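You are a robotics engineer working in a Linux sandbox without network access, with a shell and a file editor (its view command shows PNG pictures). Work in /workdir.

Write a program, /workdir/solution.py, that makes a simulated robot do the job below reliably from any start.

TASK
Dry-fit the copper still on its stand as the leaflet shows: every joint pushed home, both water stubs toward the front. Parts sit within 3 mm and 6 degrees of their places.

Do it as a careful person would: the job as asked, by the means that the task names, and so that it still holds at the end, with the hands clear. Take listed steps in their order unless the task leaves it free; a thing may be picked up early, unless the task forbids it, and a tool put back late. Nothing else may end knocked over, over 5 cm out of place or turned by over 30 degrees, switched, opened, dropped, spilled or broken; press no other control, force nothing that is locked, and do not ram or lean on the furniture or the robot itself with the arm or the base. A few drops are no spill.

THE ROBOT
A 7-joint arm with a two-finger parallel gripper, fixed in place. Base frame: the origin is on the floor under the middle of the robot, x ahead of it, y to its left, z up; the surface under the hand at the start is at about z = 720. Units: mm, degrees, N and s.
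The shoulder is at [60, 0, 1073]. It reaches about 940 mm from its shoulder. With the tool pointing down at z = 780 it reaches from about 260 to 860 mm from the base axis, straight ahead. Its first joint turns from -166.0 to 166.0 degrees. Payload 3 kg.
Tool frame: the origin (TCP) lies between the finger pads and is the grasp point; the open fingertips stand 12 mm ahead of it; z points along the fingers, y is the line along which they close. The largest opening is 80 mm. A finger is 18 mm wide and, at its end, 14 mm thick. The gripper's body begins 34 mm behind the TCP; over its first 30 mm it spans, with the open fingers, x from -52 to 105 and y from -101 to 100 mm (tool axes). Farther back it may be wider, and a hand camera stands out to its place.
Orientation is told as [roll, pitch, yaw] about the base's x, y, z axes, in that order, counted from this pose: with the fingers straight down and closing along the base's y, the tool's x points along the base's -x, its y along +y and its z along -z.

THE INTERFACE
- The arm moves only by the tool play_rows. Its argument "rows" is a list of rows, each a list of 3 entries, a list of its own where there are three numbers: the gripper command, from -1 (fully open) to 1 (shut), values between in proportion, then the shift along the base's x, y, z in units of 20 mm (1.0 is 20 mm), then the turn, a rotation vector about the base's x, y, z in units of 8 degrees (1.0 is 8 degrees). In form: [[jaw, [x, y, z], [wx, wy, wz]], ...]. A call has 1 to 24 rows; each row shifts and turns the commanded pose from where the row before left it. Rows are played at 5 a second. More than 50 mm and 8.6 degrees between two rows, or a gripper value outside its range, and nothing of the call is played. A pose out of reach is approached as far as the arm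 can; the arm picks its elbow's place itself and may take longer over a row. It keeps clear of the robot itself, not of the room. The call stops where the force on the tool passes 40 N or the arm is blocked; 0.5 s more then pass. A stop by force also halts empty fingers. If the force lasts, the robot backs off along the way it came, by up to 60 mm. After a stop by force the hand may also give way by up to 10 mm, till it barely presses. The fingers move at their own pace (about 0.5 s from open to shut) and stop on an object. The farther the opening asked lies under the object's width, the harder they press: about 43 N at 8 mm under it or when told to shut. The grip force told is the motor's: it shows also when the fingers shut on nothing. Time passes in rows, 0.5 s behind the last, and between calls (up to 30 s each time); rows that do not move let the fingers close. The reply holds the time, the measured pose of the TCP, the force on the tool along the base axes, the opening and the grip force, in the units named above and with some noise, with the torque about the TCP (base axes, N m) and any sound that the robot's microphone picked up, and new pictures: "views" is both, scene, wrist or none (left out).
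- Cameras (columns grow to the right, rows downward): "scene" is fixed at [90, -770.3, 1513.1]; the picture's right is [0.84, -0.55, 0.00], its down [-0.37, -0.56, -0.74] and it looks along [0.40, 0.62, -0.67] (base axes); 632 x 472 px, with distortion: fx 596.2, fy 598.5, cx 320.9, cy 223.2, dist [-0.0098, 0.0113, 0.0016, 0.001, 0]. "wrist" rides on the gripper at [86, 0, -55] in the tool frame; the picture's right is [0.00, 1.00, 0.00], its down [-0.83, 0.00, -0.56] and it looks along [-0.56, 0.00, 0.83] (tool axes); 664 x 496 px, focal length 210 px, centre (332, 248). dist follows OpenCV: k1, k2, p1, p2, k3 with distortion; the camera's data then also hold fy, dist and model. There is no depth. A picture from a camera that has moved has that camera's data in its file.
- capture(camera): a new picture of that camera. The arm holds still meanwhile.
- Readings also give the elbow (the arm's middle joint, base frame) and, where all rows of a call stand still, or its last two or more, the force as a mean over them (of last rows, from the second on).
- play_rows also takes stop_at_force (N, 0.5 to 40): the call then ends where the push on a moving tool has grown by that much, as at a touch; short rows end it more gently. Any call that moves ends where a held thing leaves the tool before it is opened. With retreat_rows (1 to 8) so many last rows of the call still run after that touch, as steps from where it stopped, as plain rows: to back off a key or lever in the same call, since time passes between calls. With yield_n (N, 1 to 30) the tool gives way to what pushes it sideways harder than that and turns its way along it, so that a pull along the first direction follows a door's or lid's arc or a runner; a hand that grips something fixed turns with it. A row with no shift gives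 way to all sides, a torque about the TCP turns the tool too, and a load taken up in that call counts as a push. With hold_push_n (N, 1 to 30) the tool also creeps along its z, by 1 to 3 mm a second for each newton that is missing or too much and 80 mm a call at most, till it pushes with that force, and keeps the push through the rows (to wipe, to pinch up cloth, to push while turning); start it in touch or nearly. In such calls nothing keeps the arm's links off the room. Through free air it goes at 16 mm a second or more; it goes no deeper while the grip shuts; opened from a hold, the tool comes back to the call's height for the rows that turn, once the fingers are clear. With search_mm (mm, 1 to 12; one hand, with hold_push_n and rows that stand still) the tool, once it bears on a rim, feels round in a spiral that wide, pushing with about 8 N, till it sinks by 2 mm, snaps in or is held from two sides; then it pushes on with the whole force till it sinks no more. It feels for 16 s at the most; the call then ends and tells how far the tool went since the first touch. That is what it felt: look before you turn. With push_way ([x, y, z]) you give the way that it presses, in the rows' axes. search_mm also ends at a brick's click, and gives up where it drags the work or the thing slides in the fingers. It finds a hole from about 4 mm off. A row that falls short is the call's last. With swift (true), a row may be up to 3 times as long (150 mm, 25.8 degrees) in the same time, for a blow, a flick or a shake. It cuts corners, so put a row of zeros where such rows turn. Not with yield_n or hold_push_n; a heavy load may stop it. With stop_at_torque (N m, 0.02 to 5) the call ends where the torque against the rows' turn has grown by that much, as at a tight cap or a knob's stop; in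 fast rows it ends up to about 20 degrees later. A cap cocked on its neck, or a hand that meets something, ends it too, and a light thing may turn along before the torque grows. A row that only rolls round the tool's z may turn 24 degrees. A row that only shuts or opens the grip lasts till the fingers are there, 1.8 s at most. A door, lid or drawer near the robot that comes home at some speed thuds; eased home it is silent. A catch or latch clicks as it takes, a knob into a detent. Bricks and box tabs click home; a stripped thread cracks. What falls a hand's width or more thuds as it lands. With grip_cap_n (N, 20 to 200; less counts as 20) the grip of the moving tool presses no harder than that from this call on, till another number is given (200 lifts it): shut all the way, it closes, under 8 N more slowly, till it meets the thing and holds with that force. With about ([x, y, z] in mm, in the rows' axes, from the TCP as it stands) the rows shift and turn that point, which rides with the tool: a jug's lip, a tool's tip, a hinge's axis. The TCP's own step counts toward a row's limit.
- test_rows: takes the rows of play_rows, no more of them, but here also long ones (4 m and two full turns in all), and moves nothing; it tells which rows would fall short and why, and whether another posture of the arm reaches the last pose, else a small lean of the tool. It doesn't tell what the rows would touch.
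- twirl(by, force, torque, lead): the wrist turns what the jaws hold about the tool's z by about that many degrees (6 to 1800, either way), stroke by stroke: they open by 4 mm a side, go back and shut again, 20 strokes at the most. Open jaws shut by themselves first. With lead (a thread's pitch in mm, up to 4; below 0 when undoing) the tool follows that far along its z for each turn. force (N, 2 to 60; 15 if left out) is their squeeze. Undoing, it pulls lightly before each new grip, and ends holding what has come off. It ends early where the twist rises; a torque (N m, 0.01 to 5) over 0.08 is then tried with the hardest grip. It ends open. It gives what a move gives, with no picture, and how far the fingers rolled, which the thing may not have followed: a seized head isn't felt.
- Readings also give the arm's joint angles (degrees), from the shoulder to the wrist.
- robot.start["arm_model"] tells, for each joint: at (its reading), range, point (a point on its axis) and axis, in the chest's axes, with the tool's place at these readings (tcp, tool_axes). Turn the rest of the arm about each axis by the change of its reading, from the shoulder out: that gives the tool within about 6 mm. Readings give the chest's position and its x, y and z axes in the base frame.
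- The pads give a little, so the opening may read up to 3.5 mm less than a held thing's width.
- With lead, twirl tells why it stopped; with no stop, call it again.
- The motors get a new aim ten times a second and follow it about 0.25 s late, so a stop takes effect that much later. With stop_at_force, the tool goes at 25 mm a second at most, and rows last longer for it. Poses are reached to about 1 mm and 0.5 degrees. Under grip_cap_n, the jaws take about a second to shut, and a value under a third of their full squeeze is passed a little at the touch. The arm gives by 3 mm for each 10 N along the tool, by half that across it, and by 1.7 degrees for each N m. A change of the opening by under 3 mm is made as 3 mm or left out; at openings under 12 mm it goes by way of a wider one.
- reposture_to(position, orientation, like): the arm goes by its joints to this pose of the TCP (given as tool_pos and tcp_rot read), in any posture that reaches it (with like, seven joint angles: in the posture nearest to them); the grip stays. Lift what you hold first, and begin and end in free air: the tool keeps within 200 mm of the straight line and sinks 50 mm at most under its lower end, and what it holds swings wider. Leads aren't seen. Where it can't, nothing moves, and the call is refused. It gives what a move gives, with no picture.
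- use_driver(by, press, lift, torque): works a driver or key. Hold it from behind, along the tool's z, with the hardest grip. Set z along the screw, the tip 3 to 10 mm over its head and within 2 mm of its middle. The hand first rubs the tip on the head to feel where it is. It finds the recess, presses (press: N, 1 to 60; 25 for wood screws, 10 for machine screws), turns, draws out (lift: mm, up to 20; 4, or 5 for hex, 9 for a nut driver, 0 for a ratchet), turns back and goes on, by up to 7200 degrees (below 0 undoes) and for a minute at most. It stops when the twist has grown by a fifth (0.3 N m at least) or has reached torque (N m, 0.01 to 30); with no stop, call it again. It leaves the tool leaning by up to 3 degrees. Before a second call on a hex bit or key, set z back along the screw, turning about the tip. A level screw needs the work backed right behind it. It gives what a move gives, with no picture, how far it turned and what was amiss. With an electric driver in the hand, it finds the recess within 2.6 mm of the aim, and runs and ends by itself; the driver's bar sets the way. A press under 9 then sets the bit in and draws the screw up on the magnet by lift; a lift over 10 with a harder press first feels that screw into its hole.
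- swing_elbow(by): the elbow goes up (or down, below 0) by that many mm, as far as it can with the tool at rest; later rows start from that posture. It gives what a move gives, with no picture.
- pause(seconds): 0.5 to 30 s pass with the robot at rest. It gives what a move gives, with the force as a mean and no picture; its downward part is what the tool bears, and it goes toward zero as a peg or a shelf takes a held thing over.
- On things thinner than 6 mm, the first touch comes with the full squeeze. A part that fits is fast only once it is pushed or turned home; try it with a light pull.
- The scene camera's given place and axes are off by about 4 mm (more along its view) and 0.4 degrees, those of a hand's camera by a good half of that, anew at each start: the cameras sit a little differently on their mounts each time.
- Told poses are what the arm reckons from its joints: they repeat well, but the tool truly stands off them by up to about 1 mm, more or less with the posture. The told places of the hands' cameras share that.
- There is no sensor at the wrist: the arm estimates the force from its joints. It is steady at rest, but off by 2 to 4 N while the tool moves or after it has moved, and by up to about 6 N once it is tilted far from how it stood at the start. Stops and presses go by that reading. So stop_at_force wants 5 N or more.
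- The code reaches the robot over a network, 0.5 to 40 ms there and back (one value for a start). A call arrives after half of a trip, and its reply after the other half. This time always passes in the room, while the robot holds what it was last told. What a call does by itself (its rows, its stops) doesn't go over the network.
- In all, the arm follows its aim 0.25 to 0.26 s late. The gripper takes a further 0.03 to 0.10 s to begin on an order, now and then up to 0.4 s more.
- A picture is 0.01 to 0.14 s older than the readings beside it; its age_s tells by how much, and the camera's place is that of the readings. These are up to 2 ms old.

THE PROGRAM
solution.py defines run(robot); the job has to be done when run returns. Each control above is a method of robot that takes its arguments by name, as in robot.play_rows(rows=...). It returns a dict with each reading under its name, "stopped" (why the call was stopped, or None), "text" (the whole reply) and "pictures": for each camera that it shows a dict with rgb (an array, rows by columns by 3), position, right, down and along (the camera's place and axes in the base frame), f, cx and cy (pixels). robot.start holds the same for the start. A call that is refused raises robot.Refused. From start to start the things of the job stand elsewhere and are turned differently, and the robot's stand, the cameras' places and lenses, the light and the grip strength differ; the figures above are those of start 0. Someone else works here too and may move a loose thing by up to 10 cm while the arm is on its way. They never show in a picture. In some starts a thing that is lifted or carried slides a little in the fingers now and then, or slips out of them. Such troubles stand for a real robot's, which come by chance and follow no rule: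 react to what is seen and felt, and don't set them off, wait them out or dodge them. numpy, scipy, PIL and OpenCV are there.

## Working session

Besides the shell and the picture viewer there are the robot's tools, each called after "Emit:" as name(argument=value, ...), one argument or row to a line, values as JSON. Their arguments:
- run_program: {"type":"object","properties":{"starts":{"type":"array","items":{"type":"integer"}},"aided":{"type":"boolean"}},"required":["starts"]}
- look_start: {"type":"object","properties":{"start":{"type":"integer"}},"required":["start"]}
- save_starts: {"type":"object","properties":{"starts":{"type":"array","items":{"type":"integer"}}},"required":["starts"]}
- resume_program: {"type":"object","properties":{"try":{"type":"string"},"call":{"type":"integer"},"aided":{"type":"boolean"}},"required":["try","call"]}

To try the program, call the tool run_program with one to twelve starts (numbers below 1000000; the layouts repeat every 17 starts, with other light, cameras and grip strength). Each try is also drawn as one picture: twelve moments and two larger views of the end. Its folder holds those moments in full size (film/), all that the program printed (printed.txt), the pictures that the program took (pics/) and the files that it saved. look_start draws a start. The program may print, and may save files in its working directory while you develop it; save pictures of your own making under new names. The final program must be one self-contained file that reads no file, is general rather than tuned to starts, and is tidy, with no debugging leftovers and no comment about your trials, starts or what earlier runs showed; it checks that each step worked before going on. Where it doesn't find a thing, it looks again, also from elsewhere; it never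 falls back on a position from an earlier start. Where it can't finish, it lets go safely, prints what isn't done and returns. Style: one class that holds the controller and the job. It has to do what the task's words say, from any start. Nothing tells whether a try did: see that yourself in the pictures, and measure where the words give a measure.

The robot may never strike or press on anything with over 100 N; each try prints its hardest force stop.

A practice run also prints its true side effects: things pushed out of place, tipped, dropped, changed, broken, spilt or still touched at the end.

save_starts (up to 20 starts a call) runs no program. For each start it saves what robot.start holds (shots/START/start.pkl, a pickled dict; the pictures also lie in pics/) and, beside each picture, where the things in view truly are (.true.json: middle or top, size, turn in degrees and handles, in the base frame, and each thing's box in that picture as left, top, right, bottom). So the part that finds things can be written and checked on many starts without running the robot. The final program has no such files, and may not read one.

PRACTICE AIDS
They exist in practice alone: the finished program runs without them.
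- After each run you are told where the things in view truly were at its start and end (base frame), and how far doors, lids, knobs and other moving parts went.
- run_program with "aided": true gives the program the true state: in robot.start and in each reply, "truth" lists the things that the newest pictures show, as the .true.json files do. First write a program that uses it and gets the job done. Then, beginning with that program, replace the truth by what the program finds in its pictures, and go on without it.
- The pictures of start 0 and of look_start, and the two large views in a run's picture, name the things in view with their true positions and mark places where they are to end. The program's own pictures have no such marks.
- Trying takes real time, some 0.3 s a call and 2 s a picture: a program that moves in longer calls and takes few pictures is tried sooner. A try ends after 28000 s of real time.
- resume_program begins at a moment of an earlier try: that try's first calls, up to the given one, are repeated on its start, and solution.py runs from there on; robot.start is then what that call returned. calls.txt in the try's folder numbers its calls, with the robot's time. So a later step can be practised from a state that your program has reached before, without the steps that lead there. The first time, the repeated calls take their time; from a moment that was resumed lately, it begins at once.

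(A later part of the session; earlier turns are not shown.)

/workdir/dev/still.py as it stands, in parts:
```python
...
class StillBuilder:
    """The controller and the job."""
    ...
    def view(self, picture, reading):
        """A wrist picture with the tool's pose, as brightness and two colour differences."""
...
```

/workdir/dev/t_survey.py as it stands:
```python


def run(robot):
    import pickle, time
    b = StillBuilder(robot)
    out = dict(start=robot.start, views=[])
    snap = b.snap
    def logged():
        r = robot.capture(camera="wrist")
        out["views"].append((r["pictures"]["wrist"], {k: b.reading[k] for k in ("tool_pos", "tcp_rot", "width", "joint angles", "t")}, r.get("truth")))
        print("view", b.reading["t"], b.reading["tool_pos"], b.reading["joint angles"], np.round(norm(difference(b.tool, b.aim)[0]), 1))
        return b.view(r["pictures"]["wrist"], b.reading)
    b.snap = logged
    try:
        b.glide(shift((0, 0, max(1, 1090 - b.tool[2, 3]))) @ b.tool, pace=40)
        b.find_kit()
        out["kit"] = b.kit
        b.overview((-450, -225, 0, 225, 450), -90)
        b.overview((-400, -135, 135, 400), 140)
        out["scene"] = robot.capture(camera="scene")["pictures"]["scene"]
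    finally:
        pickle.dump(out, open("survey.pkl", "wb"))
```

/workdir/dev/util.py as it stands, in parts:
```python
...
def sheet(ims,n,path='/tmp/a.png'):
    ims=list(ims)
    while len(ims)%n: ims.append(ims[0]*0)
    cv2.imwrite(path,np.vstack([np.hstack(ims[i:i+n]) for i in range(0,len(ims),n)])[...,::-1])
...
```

Emit:
run_program(
  starts=[1,2,3,5,6,7,8],
  aided=true,
)

```text
start 1: the program ran to its end; ended at 32 s after 29 calls; force stops 0; side effects: none; picture: runs/009_start1/film.png
truly, at the start (base frame, mm): riveted copper boiler middle [209.0, 760.0, 774.0], turned 1.0 degrees; vapour cone middle [83.0, 623.0, 761.0], turned -80.0 degrees; still collar middle [315.0, 626.0, 745.0], turned -45.0 degrees; still cap middle [247.0, 559.0, 745.0], turned -45.0 degrees; column tube middle [428.0, 183.0, 772.0], turned -81.0 degrees; column reducer middle [184.0, 495.0, 766.0], turned -45.0 degrees; copper stub middle [679.0, 163.0, 755.0], turned -45.0 degrees; long condenser pipe middle [682.0, 272.0, 869.0], turned -45.0 degrees; jacket tee middle [567.0, 267.0, 761.0], turned -45.0 degrees; water jacket middle [735.0, 219.0, 792.0], turned -45.0 degrees; jacket tee middle [621.0, 81.0, 761.0], turned -112.0 degrees; copper stub middle [520.0, 187.0, 748.0], turned -45.0 degrees; copper stub middle [569.0, 138.0, 748.0], turned -45.0 degrees; swan neck middle [255.0, 366.0, 749.0], turned 132.0 degrees; still stand middle [421.0, 428.0, 772.0], turned -45.0 degrees; still kit board middle [396.0, 403.0, 751.0], turned -45.0 degrees
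truly, at the end (base frame, mm): riveted copper boiler middle [209.0, 760.0, 774.0], turned 1.0 degrees; vapour cone middle [83.0, 623.0, 761.0], turned -80.0 degrees; still collar middle [315.0, 626.0, 745.0], turned -45.0 degrees; still cap middle [247.0, 559.0, 745.0], turned -45.0 degrees; column tube middle [428.0, 183.0, 772.0], turned -81.0 degrees; column reducer middle [184.0, 495.0, 766.0], turned -45.0 degrees; copper stub middle [679.0, 163.0, 755.0], turned -45.0 degrees; long condenser pipe middle [682.0, 272.0, 869.0], turned -45.0 degrees; jacket tee middle [567.0, 267.0, 761.0], turned -45.0 degrees; water jacket middle [735.0, 219.0, 792.0], turned -45.0 degrees; jacket tee middle [621.0, 81.0, 761.0], turned -112.0 degrees; copper stub middle [520.0, 187.0, 748.0], turned -45.0 degrees; copper stub middle [569.0, 138.0, 748.0], turned -45.0 degrees; swan neck middle [255.0, 366.0, 749.0], turned 132.0 degrees; still leaflet middle [429.0, 878.0, 853.0], turned -45.0 degrees
view 7.2 [36.6, 670.3, 1075.5] [73.5, 24.2, 22.4, 86.3, -8.0, 72.7, 50.7] 0.5
view 10.0 [198.1, 514.1, 1075.2] [57.5, -1.7, 17.0, 119.5, 1.7, 64.2, 27.6] 0.4
view 12.7 [360.0, 358.3, 1074.8] [50.6, -12.7, -0.6, 131.8, -0.1, 63.0, 4.1] 0.5
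view 15.1 [522.3, 201.5, 1074.8] [24.7, -6.4, -0.9, 125.1, -1.0, 63.2, -21.7] 0.4
view 18.9 [683.8, 45.0, 1075.1] [4.6, 14.2, -0.1, 99.0, -1.4, 68.3, -41.0] 0.5
view 21.2 [746.2, 181.4, 1063.0] [8.8, 23.2, 5.4, 91.3, 6.0, 54.7, -35.7] 0.4
view 24.2 [617.3, 429.8, 1075.0] [30.7, 30.7, 9.6, 74.5, -5.2, 77.3, -5.6] 0.2
view 27.1 [423.2, 617.4, 1074.5] [49.2, 34.2, 14.9, 69.6, -7.9, 79.2, 17.4] 0.7
view 31.6 [170.2, 737.8, 1063.5] [70.4, 31.9, 17.0, 78.5, -19.5, 61.6, 46.3] 0.8

start 2: the program ran to its end; ended at 30 s after 30 calls; force stops 0; side effects: none; picture: runs/009_start2/film.png
truly, at the start (base frame, mm): riveted copper boiler middle [244.0, 739.0, 774.0], turned -45.0 degrees; vapour cone middle [120.0, 654.0, 761.0], turned 126.0 degrees; still collar middle [350.0, 661.0, 745.0], turned -45.0 degrees; still cap middle [283.0, 594.0, 745.0], turned -45.0 degrees; column tube middle [474.0, 272.0, 772.0], turned -144.0 degrees; column reducer middle [219.0, 530.0, 766.0], turned -45.0 degrees; copper stub middle [653.0, 165.0, 755.0], turned 157.0 degrees; long condenser pipe middle [718.0, 308.0, 869.0], turned -45.0 degrees; jacket tee middle [602.0, 303.0, 761.0], turned -45.0 degrees; water jacket middle [771.0, 255.0, 792.0], turned -45.0 degrees; jacket tee middle [760.0, 133.0, 749.0], turned -166.0 degrees; copper stub middle [555.0, 223.0, 748.0], turned -45.0 degrees; copper stub middle [605.0, 173.0, 748.0], turned -45.0 degrees; swan neck middle [329.0, 385.0, 749.0], turned 133.0 degrees
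truly, at the end (base frame, mm): riveted copper boiler middle [244.0, 739.0, 774.0], turned -45.0 degrees; vapour cone middle [120.0, 654.0, 761.0], turned 126.0 degrees; still collar middle [350.0, 661.0, 745.0], turned -45.0 degrees; still cap middle [283.0, 594.0, 745.0], turned -45.0 degrees; column tube middle [474.0, 272.0, 772.0], turned -144.0 degrees; column reducer middle [219.0, 530.0, 766.0], turned -45.0 degrees; copper stub middle [653.0, 165.0, 755.0], turned 157.0 degrees; long condenser pipe middle [718.0, 308.0, 869.0], turned -45.0 degrees; jacket tee middle [602.0, 303.0, 761.0], turned -45.0 degrees; water jacket middle [771.0, 255.0, 792.0], turned -45.0 degrees; jacket tee middle [760.0, 133.0, 749.0], turned -166.0 degrees; copper stub middle [555.0, 223.0, 748.0], turned -45.0 degrees; copper stub middle [605.0, 173.0, 748.0], turned -45.0 degrees; swan neck middle [329.0, 385.0, 749.0], turned 133.0 degrees
view 6.6 [715.4, 85.2, 1074.8] [3.8, 20.9, 4.7, 89.3, -3.0, 71.3, -36.6] 0.7
view 9.7 [554.3, 241.7, 1075.1] [23.6, 1.4, 2.7, 115.7, -0.9, 64.9, -19.4] 0.2
view 12.6 [391.7, 398.0, 1075.2] [47.3, -3.9, 2.8, 122.1, 0.4, 64.0, 3.9] 0.6
view 15.3 [230.1, 554.5, 1075.4] [58.0, 6.6, 15.2, 109.3, -0.8, 66.2, 27.5] 0.5
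view 18.9 [68.2, 710.6, 1075.1] [81.7, 31.9, 10.1, 72.7, -3.8, 77.3, 45.5] 0.4
view 21.2 [202.5, 777.3, 1062.8] [78.0, 42.1, 5.2, 60.5, -11.7, 67.3, 39.2] 0.3
view 24.0 [393.5, 593.4, 1062.8] [57.8, 17.1, 3.9, 100.7, -5.9, 49.8, 18.8] 0.3
view 27.0 [648.7, 469.3, 1075.1] [38.2, 45.4, 0.7, 49.6, -0.5, 87.1, -7.4] 0.6
view 30.1 [777.8, 221.3, 1063.0] [17.6, 31.5, -2.4, 78.1, 9.1, 59.6, -34.3] 0.6

start 3: the program ran to its end; ended at 32 s after 31 calls; force stops 0; side effects: none; picture: runs/009_start3/film.png
truly, at the start (base frame, mm): riveted copper boiler middle [545.0, 454.0, 771.0], turned -118.0 degrees; vapour cone middle [335.0, 380.0, 759.0], turned 51.0 degrees; still collar middle [565.0, 220.0, 745.0], turned -90.0 degrees; still cap middle [470.0, 220.0, 745.0], turned -90.0 degrees; column tube middle [429.0, -175.0, 772.0], turned -94.0 degrees; column reducer middle [380.0, 220.0, 766.0], turned -90.0 degrees; copper stub middle [465.0, -356.0, 755.0], turned -35.0 degrees; long condenser pipe middle [575.0, -290.0, 869.0], turned -90.0 degrees; jacket tee middle [490.0, -212.0, 761.0], turned -90.0 degrees; water jacket middle [575.0, -365.0, 792.0], turned -90.0 degrees; jacket tee middle [656.0, -238.0, 749.0], turned 12.0 degrees; copper stub middle [400.0, -235.0, 748.0], turned -90.0 degrees; copper stub middle [400.0, -305.0, 748.0], turned -90.0 degrees; swan neck middle [315.0, -102.0, 744.0], turned 103.0 degrees; still stand middle [500.0, 5.0, 772.0], turned -90.0 degrees; still kit board middle [465.0, 5.0, 751.0], turned -90.0 degrees
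truly, at the end (base frame, mm): riveted copper boiler middle [545.0, 454.0, 771.0], turned -118.0 degrees; vapour cone middle [335.0, 380.0, 759.0], turned 51.0 degrees; still collar middle [565.0, 220.0, 745.0], turned -90.0 degrees; still cap middle [470.0, 220.0, 745.0], turned -90.0 degrees; column tube middle [429.0, -175.0, 772.0], turned -94.0 degrees; column reducer middle [380.0, 220.0, 766.0], turned -90.0 degrees; copper stub middle [465.0, -356.0, 755.0], turned -35.0 degrees; long condenser pipe middle [575.0, -290.0, 869.0], turned -90.0 degrees; jacket tee middle [490.0, -212.0, 761.0], turned -90.0 degrees; water jacket middle [575.0, -365.0, 792.0], turned -90.0 degrees; jacket tee middle [656.0, -238.0, 749.0], turned 12.0 degrees; copper stub middle [400.0, -235.0, 748.0], turned -90.0 degrees; copper stub middle [400.0, -305.0, 748.0], turned -90.0 degrees; swan neck middle [315.0, -102.0, 744.0], turned 103.0 degrees; still leaflet middle [781.0, 308.0, 853.0], turned -78.0 degrees
view 7.7 [396.5, 446.7, 1075.7] [39.5, 2.4, 13.3, 114.7, 0.9, 63.9, 50.5] 0.6
view 10.4 [404.3, 221.4, 1075.0] [33.7, -23.3, -1.3, 141.9, 0.5, 63.1, 30.2] 0.3
view 13.1 [412.1, -3.3, 1074.9] [20.0, -36.3, -18.6, 150.4, -11.9, 66.7, 8.0] 0.3
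view 16.3 [420.1, -227.6, 1074.5] [-18.1, -20.9, -12.9, 139.3, -6.3, 62.7, -29.1] 0.8
view 20.2 [427.7, -453.1, 1075.3] [-44.1, 6.7, -6.6, 109.3, -0.8, 65.3, -52.4] 0.4
view 22.9 [656.0, -394.6, 1075.1] [-32.4, 32.8, -1.1, 70.6, -0.8, 78.3, -35.3] 0.4
view 25.5 [646.3, -130.2, 1075.4] [-17.0, 10.1, 5.0, 104.4, -1.6, 67.6, -13.5] 0.7
view 27.9 [637.3, 139.9, 1075.1] [6.8, 8.9, 7.1, 106.2, -0.8, 66.8, 12.3] 0.2
view 31.7 [627.9, 404.6, 1074.8] [35.4, 28.7, -0.3, 77.3, 1.3, 75.8, 32.8] 0.4

start 5: the program ran to its end; ended at 31 s after 29 calls; force stops 0; side effects: none; picture: runs/009_start5/film.png
truly, at the start (base frame, mm): riveted copper boiler middle [282.0, 740.0, 774.0], turned -46.0 degrees; vapour cone middle [120.0, 662.0, 760.0], turned 49.0 degrees; still collar middle [385.0, 626.0, 745.0], turned -45.0 degrees; still cap middle [318.0, 559.0, 745.0], turned -45.0 degrees; column tube middle [693.0, 325.0, 772.0], turned -45.0 degrees; column reducer middle [211.0, 491.0, 766.0], turned 157.0 degrees; copper stub middle [701.0, 151.0, 755.0], turned 154.0 degrees; long condenser pipe middle [753.0, 272.0, 869.0], turned -45.0 degrees; jacket tee middle [638.0, 267.0, 761.0], turned -45.0 degrees; water jacket middle [806.0, 219.0, 792.0], turned -45.0 degrees; jacket tee middle [749.0, 126.0, 761.0], turned 121.0 degrees; copper stub middle [590.0, 187.0, 748.0], turned -45.0 degrees; copper stub middle [640.0, 138.0, 748.0], turned -45.0 degrees; swan neck middle [352.0, 293.0, 744.0], turned -10.0 degrees
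truly, at the end (base frame, mm): riveted copper boiler middle [282.0, 740.0, 774.0], turned -46.0 degrees; vapour cone middle [120.0, 662.0, 760.0], turned 49.0 degrees; still collar middle [385.0, 626.0, 745.0], turned -45.0 degrees; still cap middle [318.0, 559.0, 745.0], turned -45.0 degrees; column tube middle [693.0, 325.0, 772.0], turned -45.0 degrees; column reducer middle [211.0, 491.0, 766.0], turned 157.0 degrees; copper stub middle [701.0, 151.0, 755.0], turned 154.0 degrees; long condenser pipe middle [753.0, 272.0, 869.0], turned -45.0 degrees; jacket tee middle [638.0, 267.0, 761.0], turned -45.0 degrees; water jacket middle [806.0, 219.0, 792.0], turned -45.0 degrees; jacket tee middle [749.0, 126.0, 761.0], turned 121.0 degrees; copper stub middle [590.0, 187.0, 748.0], turned -45.0 degrees; copper stub middle [640.0, 138.0, 748.0], turned -45.0 degrees; swan neck middle [352.0, 293.0, 744.0], turned -10.0 degrees; still leaflet middle [442.0, 863.0, 853.0], turned -40.0 degrees
view 7.1 [108.4, 670.2, 1075.0] [72.2, 23.7, 16.4, 86.1, -5.5, 72.5, 43.2] 0.5
view 9.9 [270.0, 513.9, 1075.2] [56.9, 2.2, 10.9, 114.8, 0.2, 64.9, 21.6] 0.6
view 12.7 [431.9, 357.9, 1075.2] [44.0, -4.4, 0.0, 122.7, -0.3, 63.7, -1.9] 0.4
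view 16.5 [594.3, 201.4, 1075.2] [21.8, 4.8, -0.9, 111.5, -1.0, 65.4, -24.7] 0.4
view 19.3 [755.9, 45.0, 1075.3] [8.9, 28.4, -6.3, 77.9, 1.6, 75.1, -43.2] 0.5
view 21.7 [818.2, 181.9, 1063.1] [12.2, 38.6, -0.5, 66.4, 8.4, 64.2, -37.2] 0.2
view 24.5 [627.7, 365.7, 1063.0] [28.8, 16.0, 3.8, 102.2, 2.7, 49.1, -15.2] 0.2
view 27.5 [494.9, 617.0, 1074.8] [50.7, 46.2, 8.0, 48.5, -5.4, 87.5, 10.6] 0.4
view 30.5 [242.8, 737.7, 1063.1] [70.4, 33.9, 9.9, 74.7, -14.2, 61.4, 37.6] 0.3

start 6: the program ran to its end; ended at 33 s after 31 calls; force stops 0; side effects: none; picture: runs/009_start6/film.png
truly, at the start (base frame, mm): riveted copper boiler middle [574.0, 359.0, 774.0], turned -101.0 degrees; vapour cone middle [343.0, 437.0, 756.0], turned 111.0 degrees; still collar middle [565.0, 220.0, 745.0], turned -90.0 degrees; still cap middle [470.0, 220.0, 745.0], turned -90.0 degrees; column tube middle [685.0, -135.0, 741.0], turned -94.0 degrees; column reducer middle [357.0, 280.0, 766.0], turned -36.0 degrees; copper stub middle [459.0, -353.0, 755.0], turned 47.0 degrees; long condenser pipe middle [575.0, -290.0, 869.0], turned -90.0 degrees; jacket tee middle [490.0, -212.0, 761.0], turned -90.0 degrees; water jacket middle [575.0, -365.0, 792.0], turned -90.0 degrees; jacket tee middle [660.0, -359.0, 739.0], turned -96.0 degrees; copper stub middle [400.0, -235.0, 748.0], turned -90.0 degrees; copper stub middle [400.0, -305.0, 748.0], turned -90.0 degrees; swan neck middle [333.0, 123.0, 749.0], turned 92.0 degrees; still stand middle [500.0, 5.0, 772.0], turned -90.0 degrees; still kit board middle [465.0, 5.0, 751.0], turned -90.0 degrees
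truly, at the end (base frame, mm): riveted copper boiler middle [574.0, 359.0, 774.0], turned -101.0 degrees; vapour cone middle [343.0, 437.0, 756.0], turned 111.0 degrees; still collar middle [565.0, 220.0, 745.0], turned -90.0 degrees; still cap middle [470.0, 220.0, 745.0], turned -90.0 degrees; column tube middle [685.0, -135.0, 741.0], turned -94.0 degrees; column reducer middle [357.0, 280.0, 766.0], turned -36.0 degrees; copper stub middle [459.0, -353.0, 755.0], turned 47.0 degrees; long condenser pipe middle [575.0, -290.0, 869.0], turned -90.0 degrees; jacket tee middle [490.0, -212.0, 761.0], turned -90.0 degrees; water jacket middle [575.0, -365.0, 792.0], turned -90.0 degrees; jacket tee middle [660.0, -359.0, 739.0], turned -96.0 degrees; copper stub middle [400.0, -235.0, 748.0], turned -90.0 degrees; copper stub middle [400.0, -305.0, 748.0], turned -90.0 degrees; swan neck middle [333.0, 123.0, 749.0], turned 92.0 degrees; still leaflet middle [800.0, 315.0, 853.0], turned -88.0 degrees
view 7.5 [388.7, 454.3, 1075.3] [38.8, 2.9, 15.1, 114.1, 0.8, 64.6, 51.5] 0.3
view 10.2 [396.6, 229.8, 1075.0] [34.5, -23.6, -0.5, 142.1, 0.9, 63.2, 31.6] 0.2
view 12.9 [404.3, 4.6, 1075.2] [20.7, -37.7, -18.0, 151.3, -11.7, 67.4, 9.4] 0.3
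view 16.2 [412.3, -220.3, 1075.6] [-18.0, -22.8, -12.6, 140.8, -6.6, 63.2, -28.3] 0.6
view 19.9 [419.8, -444.4, 1074.8] [-38.7, 4.7, -12.2, 111.9, -0.7, 64.6, -52.6] 0.6
view 22.6 [647.5, -386.4, 1075.3] [-32.4, 29.8, -0.8, 75.5, -0.9, 76.1, -34.8] 0.9
view 25.3 [638.6, -122.3, 1075.2] [-17.3, 8.4, 5.8, 106.9, -1.6, 66.6, -12.7] 0.4
view 29.0 [629.7, 147.8, 1075.1] [7.9, 7.9, 6.9, 107.5, -0.8, 66.5, 13.2] 0.2
view 32.8 [620.3, 412.8, 1075.2] [36.3, 28.2, -0.4, 77.9, 1.6, 75.5, 33.6] 0.3

start 7: the program ran to its end; ended at 32 s after 30 calls; force stops 0; side effects: none; picture: runs/009_start7/film.png
truly, at the start (base frame, mm): riveted copper boiler middle [238.0, 792.0, 772.0], turned 79.0 degrees; vapour cone middle [109.0, 654.0, 760.0], turned -32.0 degrees; still collar middle [385.0, 626.0, 745.0], turned -45.0 degrees; still cap middle [318.0, 559.0, 745.0], turned -45.0 degrees; column tube middle [638.0, 522.0, 740.0], turned -45.0 degrees; column reducer middle [255.0, 495.0, 766.0], turned -45.0 degrees; copper stub middle [717.0, 163.0, 755.0], turned -79.0 degrees; long condenser pipe middle [753.0, 272.0, 869.0], turned -45.0 degrees; jacket tee middle [638.0, 267.0, 761.0], turned -45.0 degrees; water jacket middle [806.0, 219.0, 792.0], turned -45.0 degrees; jacket tee middle [761.0, 202.0, 761.0], turned 45.0 degrees; copper stub middle [590.0, 187.0, 748.0], turned -45.0 degrees; copper stub middle [640.0, 138.0, 748.0], turned -45.0 degrees; swan neck middle [431.0, 233.0, 749.0], turned 135.0 degrees
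truly, at the end (base frame, mm): riveted copper boiler middle [238.0, 792.0, 772.0], turned 79.0 degrees; vapour cone middle [109.0, 654.0, 760.0], turned -32.0 degrees; still collar middle [385.0, 626.0, 745.0], turned -45.0 degrees; still cap middle [318.0, 559.0, 745.0], turned -45.0 degrees; column tube middle [638.0, 522.0, 740.0], turned -45.0 degrees; column reducer middle [255.0, 495.0, 766.0], turned -45.0 degrees; copper stub middle [717.0, 163.0, 755.0], turned -79.0 degrees; long condenser pipe middle [753.0, 272.0, 869.0], turned -45.0 degrees; jacket tee middle [638.0, 267.0, 761.0], turned -45.0 degrees; water jacket middle [806.0, 219.0, 792.0], turned -45.0 degrees; jacket tee middle [761.0, 202.0, 761.0], turned 45.0 degrees; copper stub middle [590.0, 187.0, 748.0], turned -45.0 degrees; copper stub middle [640.0, 138.0, 748.0], turned -45.0 degrees; swan neck middle [431.0, 233.0, 749.0], turned 135.0 degrees
view 7.8 [756.0, 45.5, 1075.3] [7.8, 28.4, -4.8, 77.9, 0.8, 75.1, -42.7] 0.2
view 10.5 [594.1, 201.5, 1075.6] [19.2, 4.8, 1.8, 111.4, -1.1, 65.6, -24.4] 0.6
view 12.7 [432.1, 357.8, 1075.1] [41.7, -4.4, 2.2, 122.7, 0.2, 63.6, -2.4] 0.3
view 15.4 [270.3, 514.3, 1075.1] [52.4, 2.3, 15.4, 114.8, 0.2, 64.8, 21.5] 0.1
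view 19.2 [108.5, 670.3, 1074.7] [76.1, 23.4, 11.6, 86.0, -3.4, 72.5, 41.7] 0.5
view 21.6 [243.1, 738.1, 1063.3] [72.6, 33.7, 6.7, 74.6, -12.1, 61.2, 36.7] 0.8
view 25.2 [494.7, 617.0, 1074.7] [51.8, 46.1, 5.9, 48.6, -4.0, 87.5, 10.0] 0.4
view 29.1 [627.3, 365.9, 1063.3] [29.0, 16.0, 3.5, 102.2, 2.8, 49.1, -15.2] 0.4
view 31.8 [818.0, 181.3, 1063.0] [13.3, 38.7, -2.2, 66.2, 9.5, 64.6, -37.2] 0.5

start 8: the program ran to its end; ended at 33 s after 31 calls; force stops 0; side effects: none; picture: runs/009_start8/film.png
truly, at the start (base frame, mm): riveted copper boiler middle [555.0, 372.0, 774.0], turned -73.0 degrees; vapour cone middle [341.0, 428.0, 757.0], turned -54.0 degrees; still collar middle [565.0, 220.0, 745.0], turned -90.0 degrees; still cap middle [470.0, 220.0, 745.0], turned -90.0 degrees; column tube middle [336.0, -197.0, 772.0], turned 66.0 degrees; column reducer middle [380.0, 220.0, 766.0], turned -90.0 degrees; copper stub middle [480.0, -352.0, 755.0], turned -178.0 degrees; long condenser pipe middle [575.0, -290.0, 869.0], turned -90.0 degrees; jacket tee middle [490.0, -212.0, 761.0], turned -90.0 degrees; water jacket middle [575.0, -365.0, 792.0], turned -90.0 degrees; jacket tee middle [646.0, -248.0, 749.0], turned -63.0 degrees; copper stub middle [400.0, -235.0, 748.0], turned -90.0 degrees; copper stub middle [400.0, -305.0, 748.0], turned -90.0 degrees; swan neck middle [325.0, 86.0, 744.0], turned -113.0 degrees; still stand middle [500.0, 5.0, 772.0], turned -90.0 degrees; still kit board middle [465.0, 5.0, 751.0], turned -90.0 degrees
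truly, at the end (base frame, mm): riveted copper boiler middle [555.0, 372.0, 774.0], turned -73.0 degrees; vapour cone middle [341.0, 428.0, 757.0], turned -54.0 degrees; still collar middle [565.0, 220.0, 745.0], turned -90.0 degrees; still cap middle [470.0, 220.0, 745.0], turned -90.0 degrees; column tube middle [336.0, -197.0, 772.0], turned 66.0 degrees; column reducer middle [380.0, 220.0, 766.0], turned -90.0 degrees; copper stub middle [480.0, -352.0, 755.0], turned -178.0 degrees; long condenser pipe middle [575.0, -290.0, 869.0], turned -90.0 degrees; jacket tee middle [490.0, -212.0, 761.0], turned -90.0 degrees; water jacket middle [575.0, -365.0, 792.0], turned -90.0 degrees; jacket tee middle [646.0, -248.0, 749.0], turned -63.0 degrees; copper stub middle [400.0, -235.0, 748.0], turned -90.0 degrees; copper stub middle [400.0, -305.0, 748.0], turned -90.0 degrees; swan neck middle [325.0, 86.0, 744.0], turned -113.0 degrees
view 9.2 [420.3, -444.8, 1075.0] [-40.1, 5.0, -10.8, 111.5, -0.8, 65.1, -52.3] 0.3
view 11.9 [411.9, -220.2, 1075.1] [-35.3, -22.4, 3.4, 141.1, 0.2, 62.7, -34.2] 0.3
view 14.6 [403.7, 4.5, 1075.5] [-21.1, -38.2, 19.8, 151.3, 12.8, 67.8, -12.8] 0.7
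view 17.2 [396.9, 229.7, 1074.7] [16.3, -24.6, 16.3, 142.0, 8.6, 63.7, 25.0] 0.6
view 20.2 [389.1, 453.7, 1075.3] [38.4, 2.7, 15.4, 114.4, 0.8, 64.1, 51.3] 1.0
view 24.6 [619.8, 413.0, 1074.5] [34.2, 28.3, 2.4, 77.9, 0.1, 75.6, 34.5] 0.8
view 27.2 [628.6, 148.3, 1075.0] [18.8, 7.8, -4.4, 107.6, 0.9, 66.6, 11.9] 1.1
view 31.0 [639.2, -121.6, 1075.3] [-4.2, 8.5, -7.9, 106.7, 0.5, 66.7, -14.3] 0.6
view 33.4 [648.3, -387.4, 1074.9] [-31.0, 30.2, -2.8, 74.9, 0.3, 76.5, -35.6] 0.5
```

Emit:
run_program(
  starts=[9,10,11,12,13,15,16],
  aided=true,
)

```text
start 9: the program ran to its end; ended at 33 s after 33 calls; force stops 0; side effects: none; picture: runs/010_start9/film.png
truly, at the start (base frame, mm): riveted copper boiler middle [131.0, 820.0, 774.0], turned -56.0 degrees; vapour cone middle [-44.0, 663.0, 758.0], turned -22.0 degrees; still collar middle [244.0, 696.0, 745.0], turned -45.0 degrees; still cap middle [177.0, 629.0, 745.0], turned -45.0 degrees; column tube middle [403.0, 305.0, 772.0], turned -43.0 degrees; column reducer middle [113.0, 566.0, 766.0], turned -45.0 degrees; copper stub middle [614.0, 221.0, 755.0], turned -60.0 degrees; long condenser pipe middle [612.0, 343.0, 869.0], turned -45.0 degrees; jacket tee middle [496.0, 338.0, 761.0], turned -45.0 degrees; water jacket middle [665.0, 290.0, 792.0], turned -45.0 degrees; jacket tee middle [716.0, 227.0, 749.0], turned 47.0 degrees; copper stub middle [449.0, 258.0, 748.0], turned -45.0 degrees; copper stub middle [499.0, 209.0, 748.0], turned -45.0 degrees; swan neck middle [168.0, 441.0, 749.0], turned 122.0 degrees; still stand middle [350.0, 499.0, 772.0], turned -45.0 degrees; still kit board middle [325.0, 474.0, 751.0], turned -45.0 degrees
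truly, at the end (base frame, mm): still collar middle [244.0, 696.0, 745.0], turned -45.0 degrees; still cap middle [177.0, 629.0, 745.0], turned -45.0 degrees; column tube middle [403.0, 305.0, 772.0], turned -43.0 degrees; column reducer middle [113.0, 566.0, 766.0], turned -45.0 degrees; copper stub middle [614.0, 221.0, 755.0], turned -60.0 degrees; long condenser pipe middle [612.0, 343.0, 869.0], turned -45.0 degrees; jacket tee middle [496.0, 338.0, 761.0], turned -45.0 degrees; water jacket middle [665.0, 290.0, 792.0], turned -45.0 degrees; jacket tee middle [716.0, 227.0, 749.0], turned 47.0 degrees; copper stub middle [449.0, 258.0, 748.0], turned -45.0 degrees; copper stub middle [499.0, 209.0, 748.0], turned -45.0 degrees; swan neck middle [168.0, 441.0, 749.0], turned 122.0 degrees
view 7.1 [593.2, 108.3, 1075.0] [25.2, 0.2, -13.5, 117.3, -1.1, 64.1, -29.5] 0.3
view 9.8 [442.4, 275.2, 1075.3] [35.1, -12.0, 0.8, 131.0, -0.3, 63.1, -5.8] 0.3
view 12.5 [291.8, 443.0, 1075.3] [45.3, -7.4, 16.3, 125.7, 2.9, 63.5, 18.3] 0.4
view 16.1 [141.0, 609.8, 1074.8] [68.0, 12.8, 15.4, 101.5, -2.3, 67.8, 42.0] 0.4
view 18.8 [-75.5, 717.7, 1062.8] [90.0, 31.5, 17.9, 78.2, -22.6, 67.2, 71.1] 0.3
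view 23.8 [183.9, 805.4, 1063.0] [77.7, 48.2, 6.8, 51.0, -5.3, 67.9, 1.0] 0.1
view 26.5 [306.8, 637.1, 1062.7] [72.5, 18.0, -2.7, 99.0, -6.8, 51.7, 31.7] 0.6
view 30.2 [552.8, 496.2, 1075.4] [43.1, 29.1, 2.8, 76.5, -1.3, 76.2, 3.8] 0.4
view 32.8 [730.5, 299.3, 1074.8] [25.1, 38.2, -1.4, 61.9, 0.3, 81.7, -18.1] 0.3

start 10: the program ran to its end; ended at 28 s after 29 calls; force stops 0; side effects: none; picture: runs/010_start10/film.png
truly, at the start (base frame, mm): riveted copper boiler middle [181.0, 700.0, 774.0], turned -25.0 degrees; vapour cone middle [19.0, 532.0, 761.0], turned -174.0 degrees; still collar middle [279.0, 590.0, 745.0], turned -45.0 degrees; still cap middle [212.0, 523.0, 745.0], turned -45.0 degrees; column tube middle [547.0, 296.0, 772.0], turned 76.0 degrees; column reducer middle [148.0, 460.0, 766.0], turned -45.0 degrees; copper stub middle [584.0, 117.0, 755.0], turned -44.0 degrees; long condenser pipe middle [647.0, 237.0, 869.0], turned -45.0 degrees; jacket tee middle [532.0, 232.0, 761.0], turned -45.0 degrees; water jacket middle [700.0, 184.0, 792.0], turned -45.0 degrees; jacket tee middle [688.0, 308.0, 749.0], turned -57.0 degrees; copper stub middle [484.0, 152.0, 748.0], turned -45.0 degrees; copper stub middle [534.0, 103.0, 748.0], turned -45.0 degrees; swan neck middle [308.0, 215.0, 749.0], turned -38.0 degrees
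truly, at the end (base frame, mm): riveted copper boiler middle [181.0, 700.0, 774.0], turned -25.0 degrees; vapour cone middle [19.0, 532.0, 761.0], turned -174.0 degrees; still collar middle [279.0, 590.0, 745.0], turned -45.0 degrees; still cap middle [212.0, 523.0, 745.0], turned -45.0 degrees; column tube middle [547.0, 296.0, 772.0], turned 76.0 degrees; column reducer middle [148.0, 460.0, 766.0], turned -45.0 degrees; copper stub middle [584.0, 117.0, 755.0], turned -44.0 degrees; long condenser pipe middle [647.0, 237.0, 869.0], turned -45.0 degrees; jacket tee middle [532.0, 232.0, 761.0], turned -45.0 degrees; water jacket middle [700.0, 184.0, 792.0], turned -45.0 degrees; jacket tee middle [688.0, 308.0, 749.0], turned -57.0 degrees; copper stub middle [484.0, 152.0, 748.0], turned -45.0 degrees; copper stub middle [534.0, 103.0, 748.0], turned -45.0 degrees; swan neck middle [308.0, 215.0, 749.0], turned -38.0 degrees
view 6.3 [643.6, 13.4, 1074.8] [4.5, 6.9, -2.9, 108.9, -1.3, 65.7, -43.7] 0.5
view 9.0 [482.0, 169.5, 1075.1] [14.3, -15.1, 7.5, 134.0, 1.2, 62.8, -25.0] 0.3
view 11.3 [319.9, 326.4, 1075.1] [38.8, -22.1, 11.7, 140.2, 5.0, 63.6, 1.4] 0.5
view 13.6 [158.1, 482.5, 1075.2] [63.7, -8.8, 13.9, 127.3, 3.6, 63.0, 29.8] 0.4
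view 16.5 [-3.4, 638.9, 1075.0] [74.8, 18.5, 23.5, 94.7, -6.1, 69.7, 53.6] 0.3
view 18.9 [130.8, 704.9, 1063.3] [71.6, 24.3, 17.4, 90.1, -18.5, 57.8, 49.4] 0.7
view 21.9 [382.6, 585.1, 1075.3] [51.8, 22.9, 11.4, 86.7, -4.3, 72.7, 17.6] 0.4
view 24.8 [577.2, 397.0, 1075.5] [33.7, 19.3, 4.6, 91.5, -2.2, 71.0, -7.3] 0.8
view 27.6 [768.1, 213.5, 1074.5] [17.2, 39.7, -0.4, 59.5, -0.6, 82.5, -29.0] 0.7

start 11: the program ran to its end; ended at 29 s after 29 calls; force stops 0; side effects: none; picture: runs/010_start11/film.png
truly, at the start (base frame, mm): riveted copper boiler middle [182.0, 661.0, 774.0], turned 85.0 degrees; vapour cone middle [74.0, 516.0, 761.0], turned -25.0 degrees; still collar middle [315.0, 555.0, 745.0], turned -45.0 degrees; still cap middle [247.0, 488.0, 745.0], turned -45.0 degrees; column tube middle [622.0, 255.0, 772.0], turned -45.0 degrees; column reducer middle [184.0, 424.0, 766.0], turned -45.0 degrees; copper stub middle [635.0, 76.0, 755.0], turned 32.0 degrees; long condenser pipe middle [682.0, 202.0, 869.0], turned -45.0 degrees; jacket tee middle [567.0, 197.0, 761.0], turned -45.0 degrees; water jacket middle [735.0, 148.0, 792.0], turned -45.0 degrees; jacket tee middle [490.0, 37.0, 761.0], turned -140.0 degrees; copper stub middle [520.0, 117.0, 748.0], turned -45.0 degrees; copper stub middle [569.0, 67.0, 748.0], turned -45.0 degrees; swan neck middle [272.0, 296.0, 749.0], turned 164.0 degrees; still stand middle [421.0, 357.0, 772.0], turned -45.0 degrees; still kit board middle [396.0, 332.0, 751.0], turned -45.0 degrees
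truly, at the end (base frame, mm): riveted copper boiler middle [182.0, 661.0, 774.0], turned 85.0 degrees; vapour cone middle [74.0, 516.0, 761.0], turned -25.0 degrees; still collar middle [315.0, 555.0, 745.0], turned -45.0 degrees; still cap middle [247.0, 488.0, 745.0], turned -45.0 degrees; column tube middle [622.0, 255.0, 772.0], turned -45.0 degrees; column reducer middle [184.0, 424.0, 766.0], turned -45.0 degrees; copper stub middle [635.0, 76.0, 755.0], turned 32.0 degrees; long condenser pipe middle [682.0, 202.0, 869.0], turned -45.0 degrees; jacket tee middle [567.0, 197.0, 761.0], turned -45.0 degrees; water jacket middle [735.0, 148.0, 792.0], turned -45.0 degrees; jacket tee middle [490.0, 37.0, 761.0], turned -140.0 degrees; copper stub middle [520.0, 117.0, 748.0], turned -45.0 degrees; copper stub middle [569.0, 67.0, 748.0], turned -45.0 degrees; swan neck middle [272.0, 296.0, 749.0], turned 164.0 degrees
view 6.5 [675.9, -26.3, 1074.9] [2.2, 12.6, -4.5, 101.2, -0.7, 67.7, -48.1] 0.3
view 9.3 [514.4, 129.9, 1074.8] [11.5, -12.1, 4.7, 131.2, -0.3, 62.5, -29.8] 0.4
view 11.6 [352.6, 285.7, 1075.0] [31.9, -23.6, 11.6, 141.6, 5.1, 63.7, -5.9] 0.5
view 14.6 [190.8, 442.5, 1075.0] [58.7, -14.3, 13.7, 133.0, 4.9, 62.8, 23.6] 0.4
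view 17.7 [28.2, 598.2, 1075.2] [76.8, 9.8, 16.9, 105.6, -1.4, 66.3, 47.8] 0.6
view 20.5 [224.4, 728.8, 1075.0] [70.7, 43.1, 11.4, 54.2, -6.5, 85.1, 33.8] 0.5
view 23.2 [414.4, 545.1, 1075.4] [52.2, 19.1, 5.5, 91.8, -1.7, 71.1, 11.9] 0.6
view 26.2 [608.6, 357.5, 1075.3] [34.5, 19.9, -1.5, 90.6, -0.1, 71.4, -12.9] 0.6
view 29.2 [799.3, 173.6, 1075.3] [15.8, 47.5, -4.8, 46.1, 2.3, 88.0, -33.6] 0.5

start 12: the program ran to its end; ended at 28 s after 29 calls; force stops 0; side effects: none; picture: runs/010_start12/film.png
truly, at the start (base frame, mm): riveted copper boiler middle [572.0, 501.0, 771.0], turned -84.0 degrees; vapour cone middle [350.0, 446.0, 759.0], turned 14.0 degrees; still collar middle [565.0, 270.0, 745.0], turned -90.0 degrees; still cap middle [470.0, 270.0, 745.0], turned -90.0 degrees; column tube middle [594.0, -128.0, 772.0], turned 169.0 degrees; column reducer middle [336.0, 258.0, 766.0], turned 116.0 degrees; copper stub middle [453.0, -293.0, 755.0], turned -173.0 degrees; long condenser pipe middle [575.0, -240.0, 869.0], turned -90.0 degrees; jacket tee middle [490.0, -162.0, 761.0], turned -90.0 degrees; water jacket middle [575.0, -315.0, 792.0], turned -90.0 degrees; jacket tee middle [335.0, -171.0, 761.0], turned 63.0 degrees; copper stub middle [400.0, -185.0, 748.0], turned -90.0 degrees; copper stub middle [400.0, -255.0, 748.0], turned -90.0 degrees; swan neck middle [310.0, 28.0, 744.0], turned 98.0 degrees; still stand middle [500.0, 55.0, 772.0], turned -90.0 degrees; still kit board middle [465.0, 55.0, 751.0], turned -90.0 degrees
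truly, at the end (base frame, mm): riveted copper boiler middle [572.0, 501.0, 771.0], turned -84.0 degrees; vapour cone middle [350.0, 446.0, 759.0], turned 14.0 degrees; still collar middle [565.0, 270.0, 745.0], turned -90.0 degrees; still cap middle [470.0, 270.0, 745.0], turned -90.0 degrees; column tube middle [594.0, -128.0, 772.0], turned 169.0 degrees; column reducer middle [336.0, 258.0, 766.0], turned 116.0 degrees; copper stub middle [453.0, -293.0, 755.0], turned -173.0 degrees; long condenser pipe middle [575.0, -240.0, 869.0], turned -90.0 degrees; jacket tee middle [490.0, -162.0, 761.0], turned -90.0 degrees; water jacket middle [575.0, -315.0, 792.0], turned -90.0 degrees; jacket tee middle [335.0, -171.0, 761.0], turned 63.0 degrees; copper stub middle [400.0, -185.0, 748.0], turned -90.0 degrees; copper stub middle [400.0, -255.0, 748.0], turned -90.0 degrees; swan neck middle [310.0, 28.0, 744.0], turned 98.0 degrees
view 7.4 [427.9, -397.2, 1075.0] [-36.6, -0.4, -10.2, 118.1, -1.6, 63.8, -47.9] 0.3
view 10.2 [420.3, -172.3, 1074.7] [-31.1, -25.4, 5.5, 143.6, 1.7, 63.2, -29.0] 0.5
view 12.9 [412.6, 52.9, 1075.4] [-18.3, -36.6, 24.2, 149.4, 15.2, 67.5, -7.0] 0.4
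view 15.5 [404.5, 278.2, 1075.1] [18.0, -18.4, 19.2, 136.3, 7.8, 62.9, 30.5] 0.5
view 18.0 [396.9, 502.4, 1075.3] [48.9, 10.4, 7.3, 104.3, 0.1, 66.6, 54.2] 0.4
view 20.9 [628.0, 460.3, 1075.4] [37.2, 37.1, 2.3, 63.6, -0.1, 80.9, 37.1] 0.5
view 23.6 [637.5, 195.7, 1074.9] [21.3, 11.6, -3.0, 102.5, 1.5, 67.9, 15.6] 0.2
view 25.9 [646.8, -74.5, 1074.9] [-2.6, 8.5, -4.8, 106.6, 0.6, 66.9, -9.8] 0.5
view 28.3 [656.6, -339.0, 1075.6] [-27.0, 26.0, -2.9, 81.4, 0.1, 74.2, -31.6] 0.7

start 13: the program ran to its end; ended at 32 s after 31 calls; force stops 0; side effects: none; picture: runs/010_start13/film.png
truly, at the start (base frame, mm): riveted copper boiler middle [202.0, 839.0, 774.0], turned 41.0 degrees; vapour cone middle [20.0, 662.0, 757.0], turned 147.0 degrees; still collar middle [315.0, 696.0, 745.0], turned -45.0 degrees; still cap middle [247.0, 629.0, 745.0], turned -45.0 degrees; column tube middle [671.0, 501.0, 740.0], turned 137.0 degrees; column reducer middle [153.0, 595.0, 766.0], turned -128.0 degrees; copper stub middle [652.0, 201.0, 755.0], turned -68.0 degrees; long condenser pipe middle [682.0, 343.0, 869.0], turned -45.0 degrees; jacket tee middle [567.0, 338.0, 761.0], turned -45.0 degrees; water jacket middle [735.0, 290.0, 792.0], turned -45.0 degrees; jacket tee middle [489.0, 192.0, 761.0], turned -141.0 degrees; copper stub middle [520.0, 258.0, 748.0], turned -45.0 degrees; copper stub middle [569.0, 209.0, 748.0], turned -45.0 degrees; swan neck middle [298.0, 440.0, 749.0], turned -67.0 degrees; still stand middle [421.0, 499.0, 772.0], turned -45.0 degrees; still kit board middle [396.0, 474.0, 751.0], turned -45.0 degrees
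truly, at the end (base frame, mm): riveted copper boiler middle [202.0, 839.0, 774.0], turned 41.0 degrees; vapour cone middle [20.0, 662.0, 757.0], turned 147.0 degrees; still collar middle [315.0, 696.0, 745.0], turned -45.0 degrees; still cap middle [247.0, 629.0, 745.0], turned -45.0 degrees; column tube middle [671.0, 501.0, 740.0], turned 137.0 degrees; column reducer middle [153.0, 595.0, 766.0], turned -128.0 degrees; copper stub middle [652.0, 201.0, 755.0], turned -68.0 degrees; long condenser pipe middle [682.0, 343.0, 869.0], turned -45.0 degrees; jacket tee middle [567.0, 338.0, 761.0], turned -45.0 degrees; water jacket middle [735.0, 290.0, 792.0], turned -45.0 degrees; jacket tee middle [489.0, 192.0, 761.0], turned -141.0 degrees; copper stub middle [520.0, 258.0, 748.0], turned -45.0 degrees; copper stub middle [569.0, 209.0, 748.0], turned -45.0 degrees; swan neck middle [298.0, 440.0, 749.0], turned -67.0 degrees; still leaflet middle [392.0, 909.0, 853.0], turned -46.0 degrees
view 7.5 [36.5, 742.7, 1075.2] [86.3, 40.8, 8.7, 58.0, -4.3, 82.9, 47.6] 0.2
view 10.2 [198.2, 585.9, 1075.2] [70.4, 10.1, 6.5, 104.6, -0.1, 66.9, 30.7] 0.5
view 12.9 [360.0, 429.9, 1075.3] [57.1, -2.9, -2.1, 120.8, 0.2, 64.3, 8.8] 0.4
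view 15.4 [522.1, 273.7, 1074.9] [43.9, -0.9, -13.0, 118.5, -0.9, 64.2, -14.6] 0.2
view 19.2 [683.8, 117.1, 1074.7] [13.7, 16.0, -3.0, 96.5, -0.5, 69.2, -35.3] 0.5
view 21.5 [746.2, 253.7, 1063.2] [17.4, 27.0, 2.1, 85.3, 5.7, 56.1, -29.5] 0.3
view 24.4 [617.2, 501.6, 1075.6] [39.4, 43.9, 5.0, 52.2, -3.5, 86.0, -2.7] 0.5
view 27.3 [361.4, 625.2, 1062.8] [56.3, 19.8, 10.0, 96.7, -9.6, 51.8, 24.3] 0.3
view 32.4 [196.8, 791.8, 1062.8] [77.9, 44.5, 5.3, 57.0, -7.9, 66.3, 17.9] 0.2

start 15: the program ran to its end; ended at 29 s after 29 calls; force stops 0; side effects: none; picture: runs/010_start15/film.png
truly, at the start (base frame, mm): riveted copper boiler middle [286.0, 658.0, 774.0], turned -18.0 degrees; vapour cone middle [75.0, 555.0, 756.0], turned -100.0 degrees; still collar middle [385.0, 555.0, 745.0], turned -45.0 degrees; still cap middle [318.0, 488.0, 745.0], turned -45.0 degrees; column tube middle [380.0, 279.0, 772.0], turned 141.0 degrees; column reducer middle [184.0, 441.0, 766.0], turned -69.0 degrees; copper stub middle [728.0, 100.0, 755.0], turned -55.0 degrees; long condenser pipe middle [753.0, 202.0, 869.0], turned -45.0 degrees; jacket tee middle [638.0, 197.0, 761.0], turned -45.0 degrees; water jacket middle [806.0, 148.0, 792.0], turned -45.0 degrees; jacket tee middle [864.0, 64.0, 732.0], turned 43.0 degrees; copper stub middle [590.0, 117.0, 748.0], turned -45.0 degrees; copper stub middle [640.0, 67.0, 748.0], turned -45.0 degrees; swan neck middle [471.0, 180.0, 749.0], turned 162.0 degrees; still stand middle [491.0, 357.0, 772.0], turned -45.0 degrees; still kit board middle [467.0, 332.0, 751.0], turned -45.0 degrees
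truly, at the end (base frame, mm): riveted copper boiler middle [286.0, 658.0, 774.0], turned -18.0 degrees; vapour cone middle [75.0, 555.0, 756.0], turned -100.0 degrees; still collar middle [385.0, 555.0, 745.0], turned -45.0 degrees; still cap middle [318.0, 488.0, 745.0], turned -45.0 degrees; column tube middle [380.0, 279.0, 772.0], turned 141.0 degrees; column reducer middle [184.0, 441.0, 766.0], turned -69.0 degrees; copper stub middle [728.0, 100.0, 755.0], turned -55.0 degrees; long condenser pipe middle [753.0, 202.0, 869.0], turned -45.0 degrees; jacket tee middle [638.0, 197.0, 761.0], turned -45.0 degrees; water jacket middle [806.0, 148.0, 792.0], turned -45.0 degrees; jacket tee middle [864.0, 64.0, 732.0], turned 43.0 degrees; copper stub middle [590.0, 117.0, 748.0], turned -45.0 degrees; copper stub middle [640.0, 67.0, 748.0], turned -45.0 degrees; swan neck middle [471.0, 180.0, 749.0], turned 162.0 degrees; still leaflet middle [492.0, 767.0, 853.0], turned -41.0 degrees
view 6.3 [100.3, 598.8, 1075.1] [73.5, 9.8, 13.0, 105.3, -0.9, 66.5, 40.6] 0.3
view 9.0 [262.2, 442.4, 1075.3] [61.0, -9.4, 4.1, 128.2, 1.5, 63.2, 18.4] 0.3
view 11.8 [423.9, 286.5, 1074.6] [52.0, -13.9, -13.0, 132.7, -3.8, 62.7, -4.9] 0.8
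view 14.6 [586.0, 129.7, 1074.8] [24.1, -0.1, -10.0, 117.7, -1.1, 64.1, -31.1] 0.3
view 17.2 [747.8, -26.9, 1075.4] [-0.6, 26.2, -1.6, 81.3, -0.8, 73.7, -47.9] 0.5
view 19.5 [809.7, 110.3, 1063.1] [3.6, 33.9, 4.2, 74.1, 6.6, 62.2, -41.8] 0.7
view 22.5 [681.2, 357.9, 1075.4] [25.7, 33.7, 6.4, 69.3, -4.1, 79.2, -13.9] 0.4
view 25.5 [486.6, 545.2, 1075.0] [42.4, 28.2, 12.5, 78.6, -5.7, 75.8, 9.3] 0.4
view 29.4 [234.6, 665.1, 1063.1] [71.6, 19.1, 5.6, 97.2, -10.5, 53.2, 36.5] 0.4

start 16: the program ran to its end; ended at 33 s after 30 calls; force stops 0; side effects: none; picture: runs/010_start16/film.png
truly, at the start (base frame, mm): riveted copper boiler middle [120.0, 683.0, 774.0], turned -45.0 degrees; vapour cone middle [-12.0, 609.0, 758.0], turned -52.0 degrees; still collar middle [279.0, 590.0, 745.0], turned -45.0 degrees; still cap middle [212.0, 523.0, 745.0], turned -45.0 degrees; column tube middle [380.0, 170.0, 772.0], turned 60.0 degrees; column reducer middle [148.0, 460.0, 766.0], turned -45.0 degrees; copper stub middle [628.0, 106.0, 755.0], turned 102.0 degrees; long condenser pipe middle [647.0, 237.0, 869.0], turned -45.0 degrees; jacket tee middle [532.0, 232.0, 761.0], turned -45.0 degrees; water jacket middle [700.0, 184.0, 792.0], turned -45.0 degrees; jacket tee middle [568.0, 47.0, 761.0], turned -123.0 degrees; copper stub middle [484.0, 152.0, 748.0], turned -45.0 degrees; copper stub middle [534.0, 103.0, 748.0], turned -45.0 degrees; swan neck middle [238.0, 361.0, 749.0], turned -62.0 degrees; still stand middle [385.0, 392.0, 772.0], turned -45.0 degrees; still kit board middle [361.0, 368.0, 751.0], turned -45.0 degrees
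truly, at the end (base frame, mm): riveted copper boiler middle [120.0, 683.0, 774.0], turned -45.0 degrees; vapour cone middle [-12.0, 609.0, 758.0], turned -52.0 degrees; still collar middle [279.0, 590.0, 745.0], turned -45.0 degrees; still cap middle [212.0, 523.0, 745.0], turned -45.0 degrees; column tube middle [380.0, 170.0, 772.0], turned 60.0 degrees; column reducer middle [148.0, 460.0, 766.0], turned -45.0 degrees; copper stub middle [628.0, 106.0, 755.0], turned 102.0 degrees; long condenser pipe middle [647.0, 237.0, 869.0], turned -45.0 degrees; jacket tee middle [532.0, 232.0, 761.0], turned -45.0 degrees; water jacket middle [700.0, 184.0, 792.0], turned -45.0 degrees; jacket tee middle [568.0, 47.0, 761.0], turned -123.0 degrees; copper stub middle [484.0, 152.0, 748.0], turned -45.0 degrees; copper stub middle [534.0, 103.0, 748.0], turned -45.0 degrees; swan neck middle [238.0, 361.0, 749.0], turned -62.0 degrees
view 9.4 [644.4, 13.3, 1074.9] [-0.5, 6.9, 2.4, 108.9, -1.9, 65.6, -43.3] 0.5
view 11.7 [481.9, 169.6, 1075.3] [21.3, -15.0, 0.9, 134.2, -0.7, 62.7, -23.4] 0.3
view 14.4 [320.0, 326.0, 1074.9] [32.8, -22.7, 17.2, 140.3, 7.4, 63.7, -0.6] 0.3
view 16.8 [158.3, 482.6, 1075.4] [60.7, -9.0, 16.7, 127.4, 4.1, 62.9, 29.1] 0.4
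view 20.0 [-3.2, 638.8, 1075.0] [81.2, 17.5, 16.0, 95.1, -3.5, 69.2, 51.9] 0.3
view 22.6 [132.1, 705.7, 1063.1] [77.2, 24.1, 10.5, 89.7, -15.2, 57.6, 47.6] 1.4
view 26.3 [382.9, 586.2, 1074.8] [55.0, 22.9, 7.4, 86.5, -2.4, 72.7, 16.8] 1.0
view 30.0 [577.8, 397.5, 1075.0] [39.4, 19.5, -2.1, 91.2, 0.4, 71.2, -8.6] 0.7
view 32.8 [768.0, 213.6, 1074.9] [20.7, 39.8, -6.1, 59.4, 3.0, 82.6, -30.3] 0.3
```

```bash
cd /workdir
cat >> dev/util.py <<'E'
def survey(s):
    d=pickle.load(open(glob.glob(f'/workdir/runs/0[01][890]_start{s}/survey.pkl')[0],'rb'))
    b=StillBuilder(Record(start=d['start'],Refused=RuntimeError)); b.kit=d['kit']
    return b,[b.view(p,r) for p,r,t in d['views']],d
E
python3 - <<'E'
import sys; sys.path.insert(0,'/workdir/dev')
from util import *
b,V,d=survey(6)
sheet([p['rgb'] for p,r,t in d['views']],3)
print(d['views'][0][2][:2])
E
```

```text
[{'name': 'riveted copper boiler', 'centre': [574.0, 359.0, 774.0], 'size': [120.0, 120.0, 85.0], 'yaw': -101.0, 'tilt': 0, 'foot_top_z': [732.0, 817.0]}, {'name': 'vapour cone', 'centre': [343.0, 437.0, 756.0], 'size': [125.0, 125.0, 58.0], 'yaw': 111.0, 'tilt': 7, 'foot_top_z': [719.0, 794.0]}]
```

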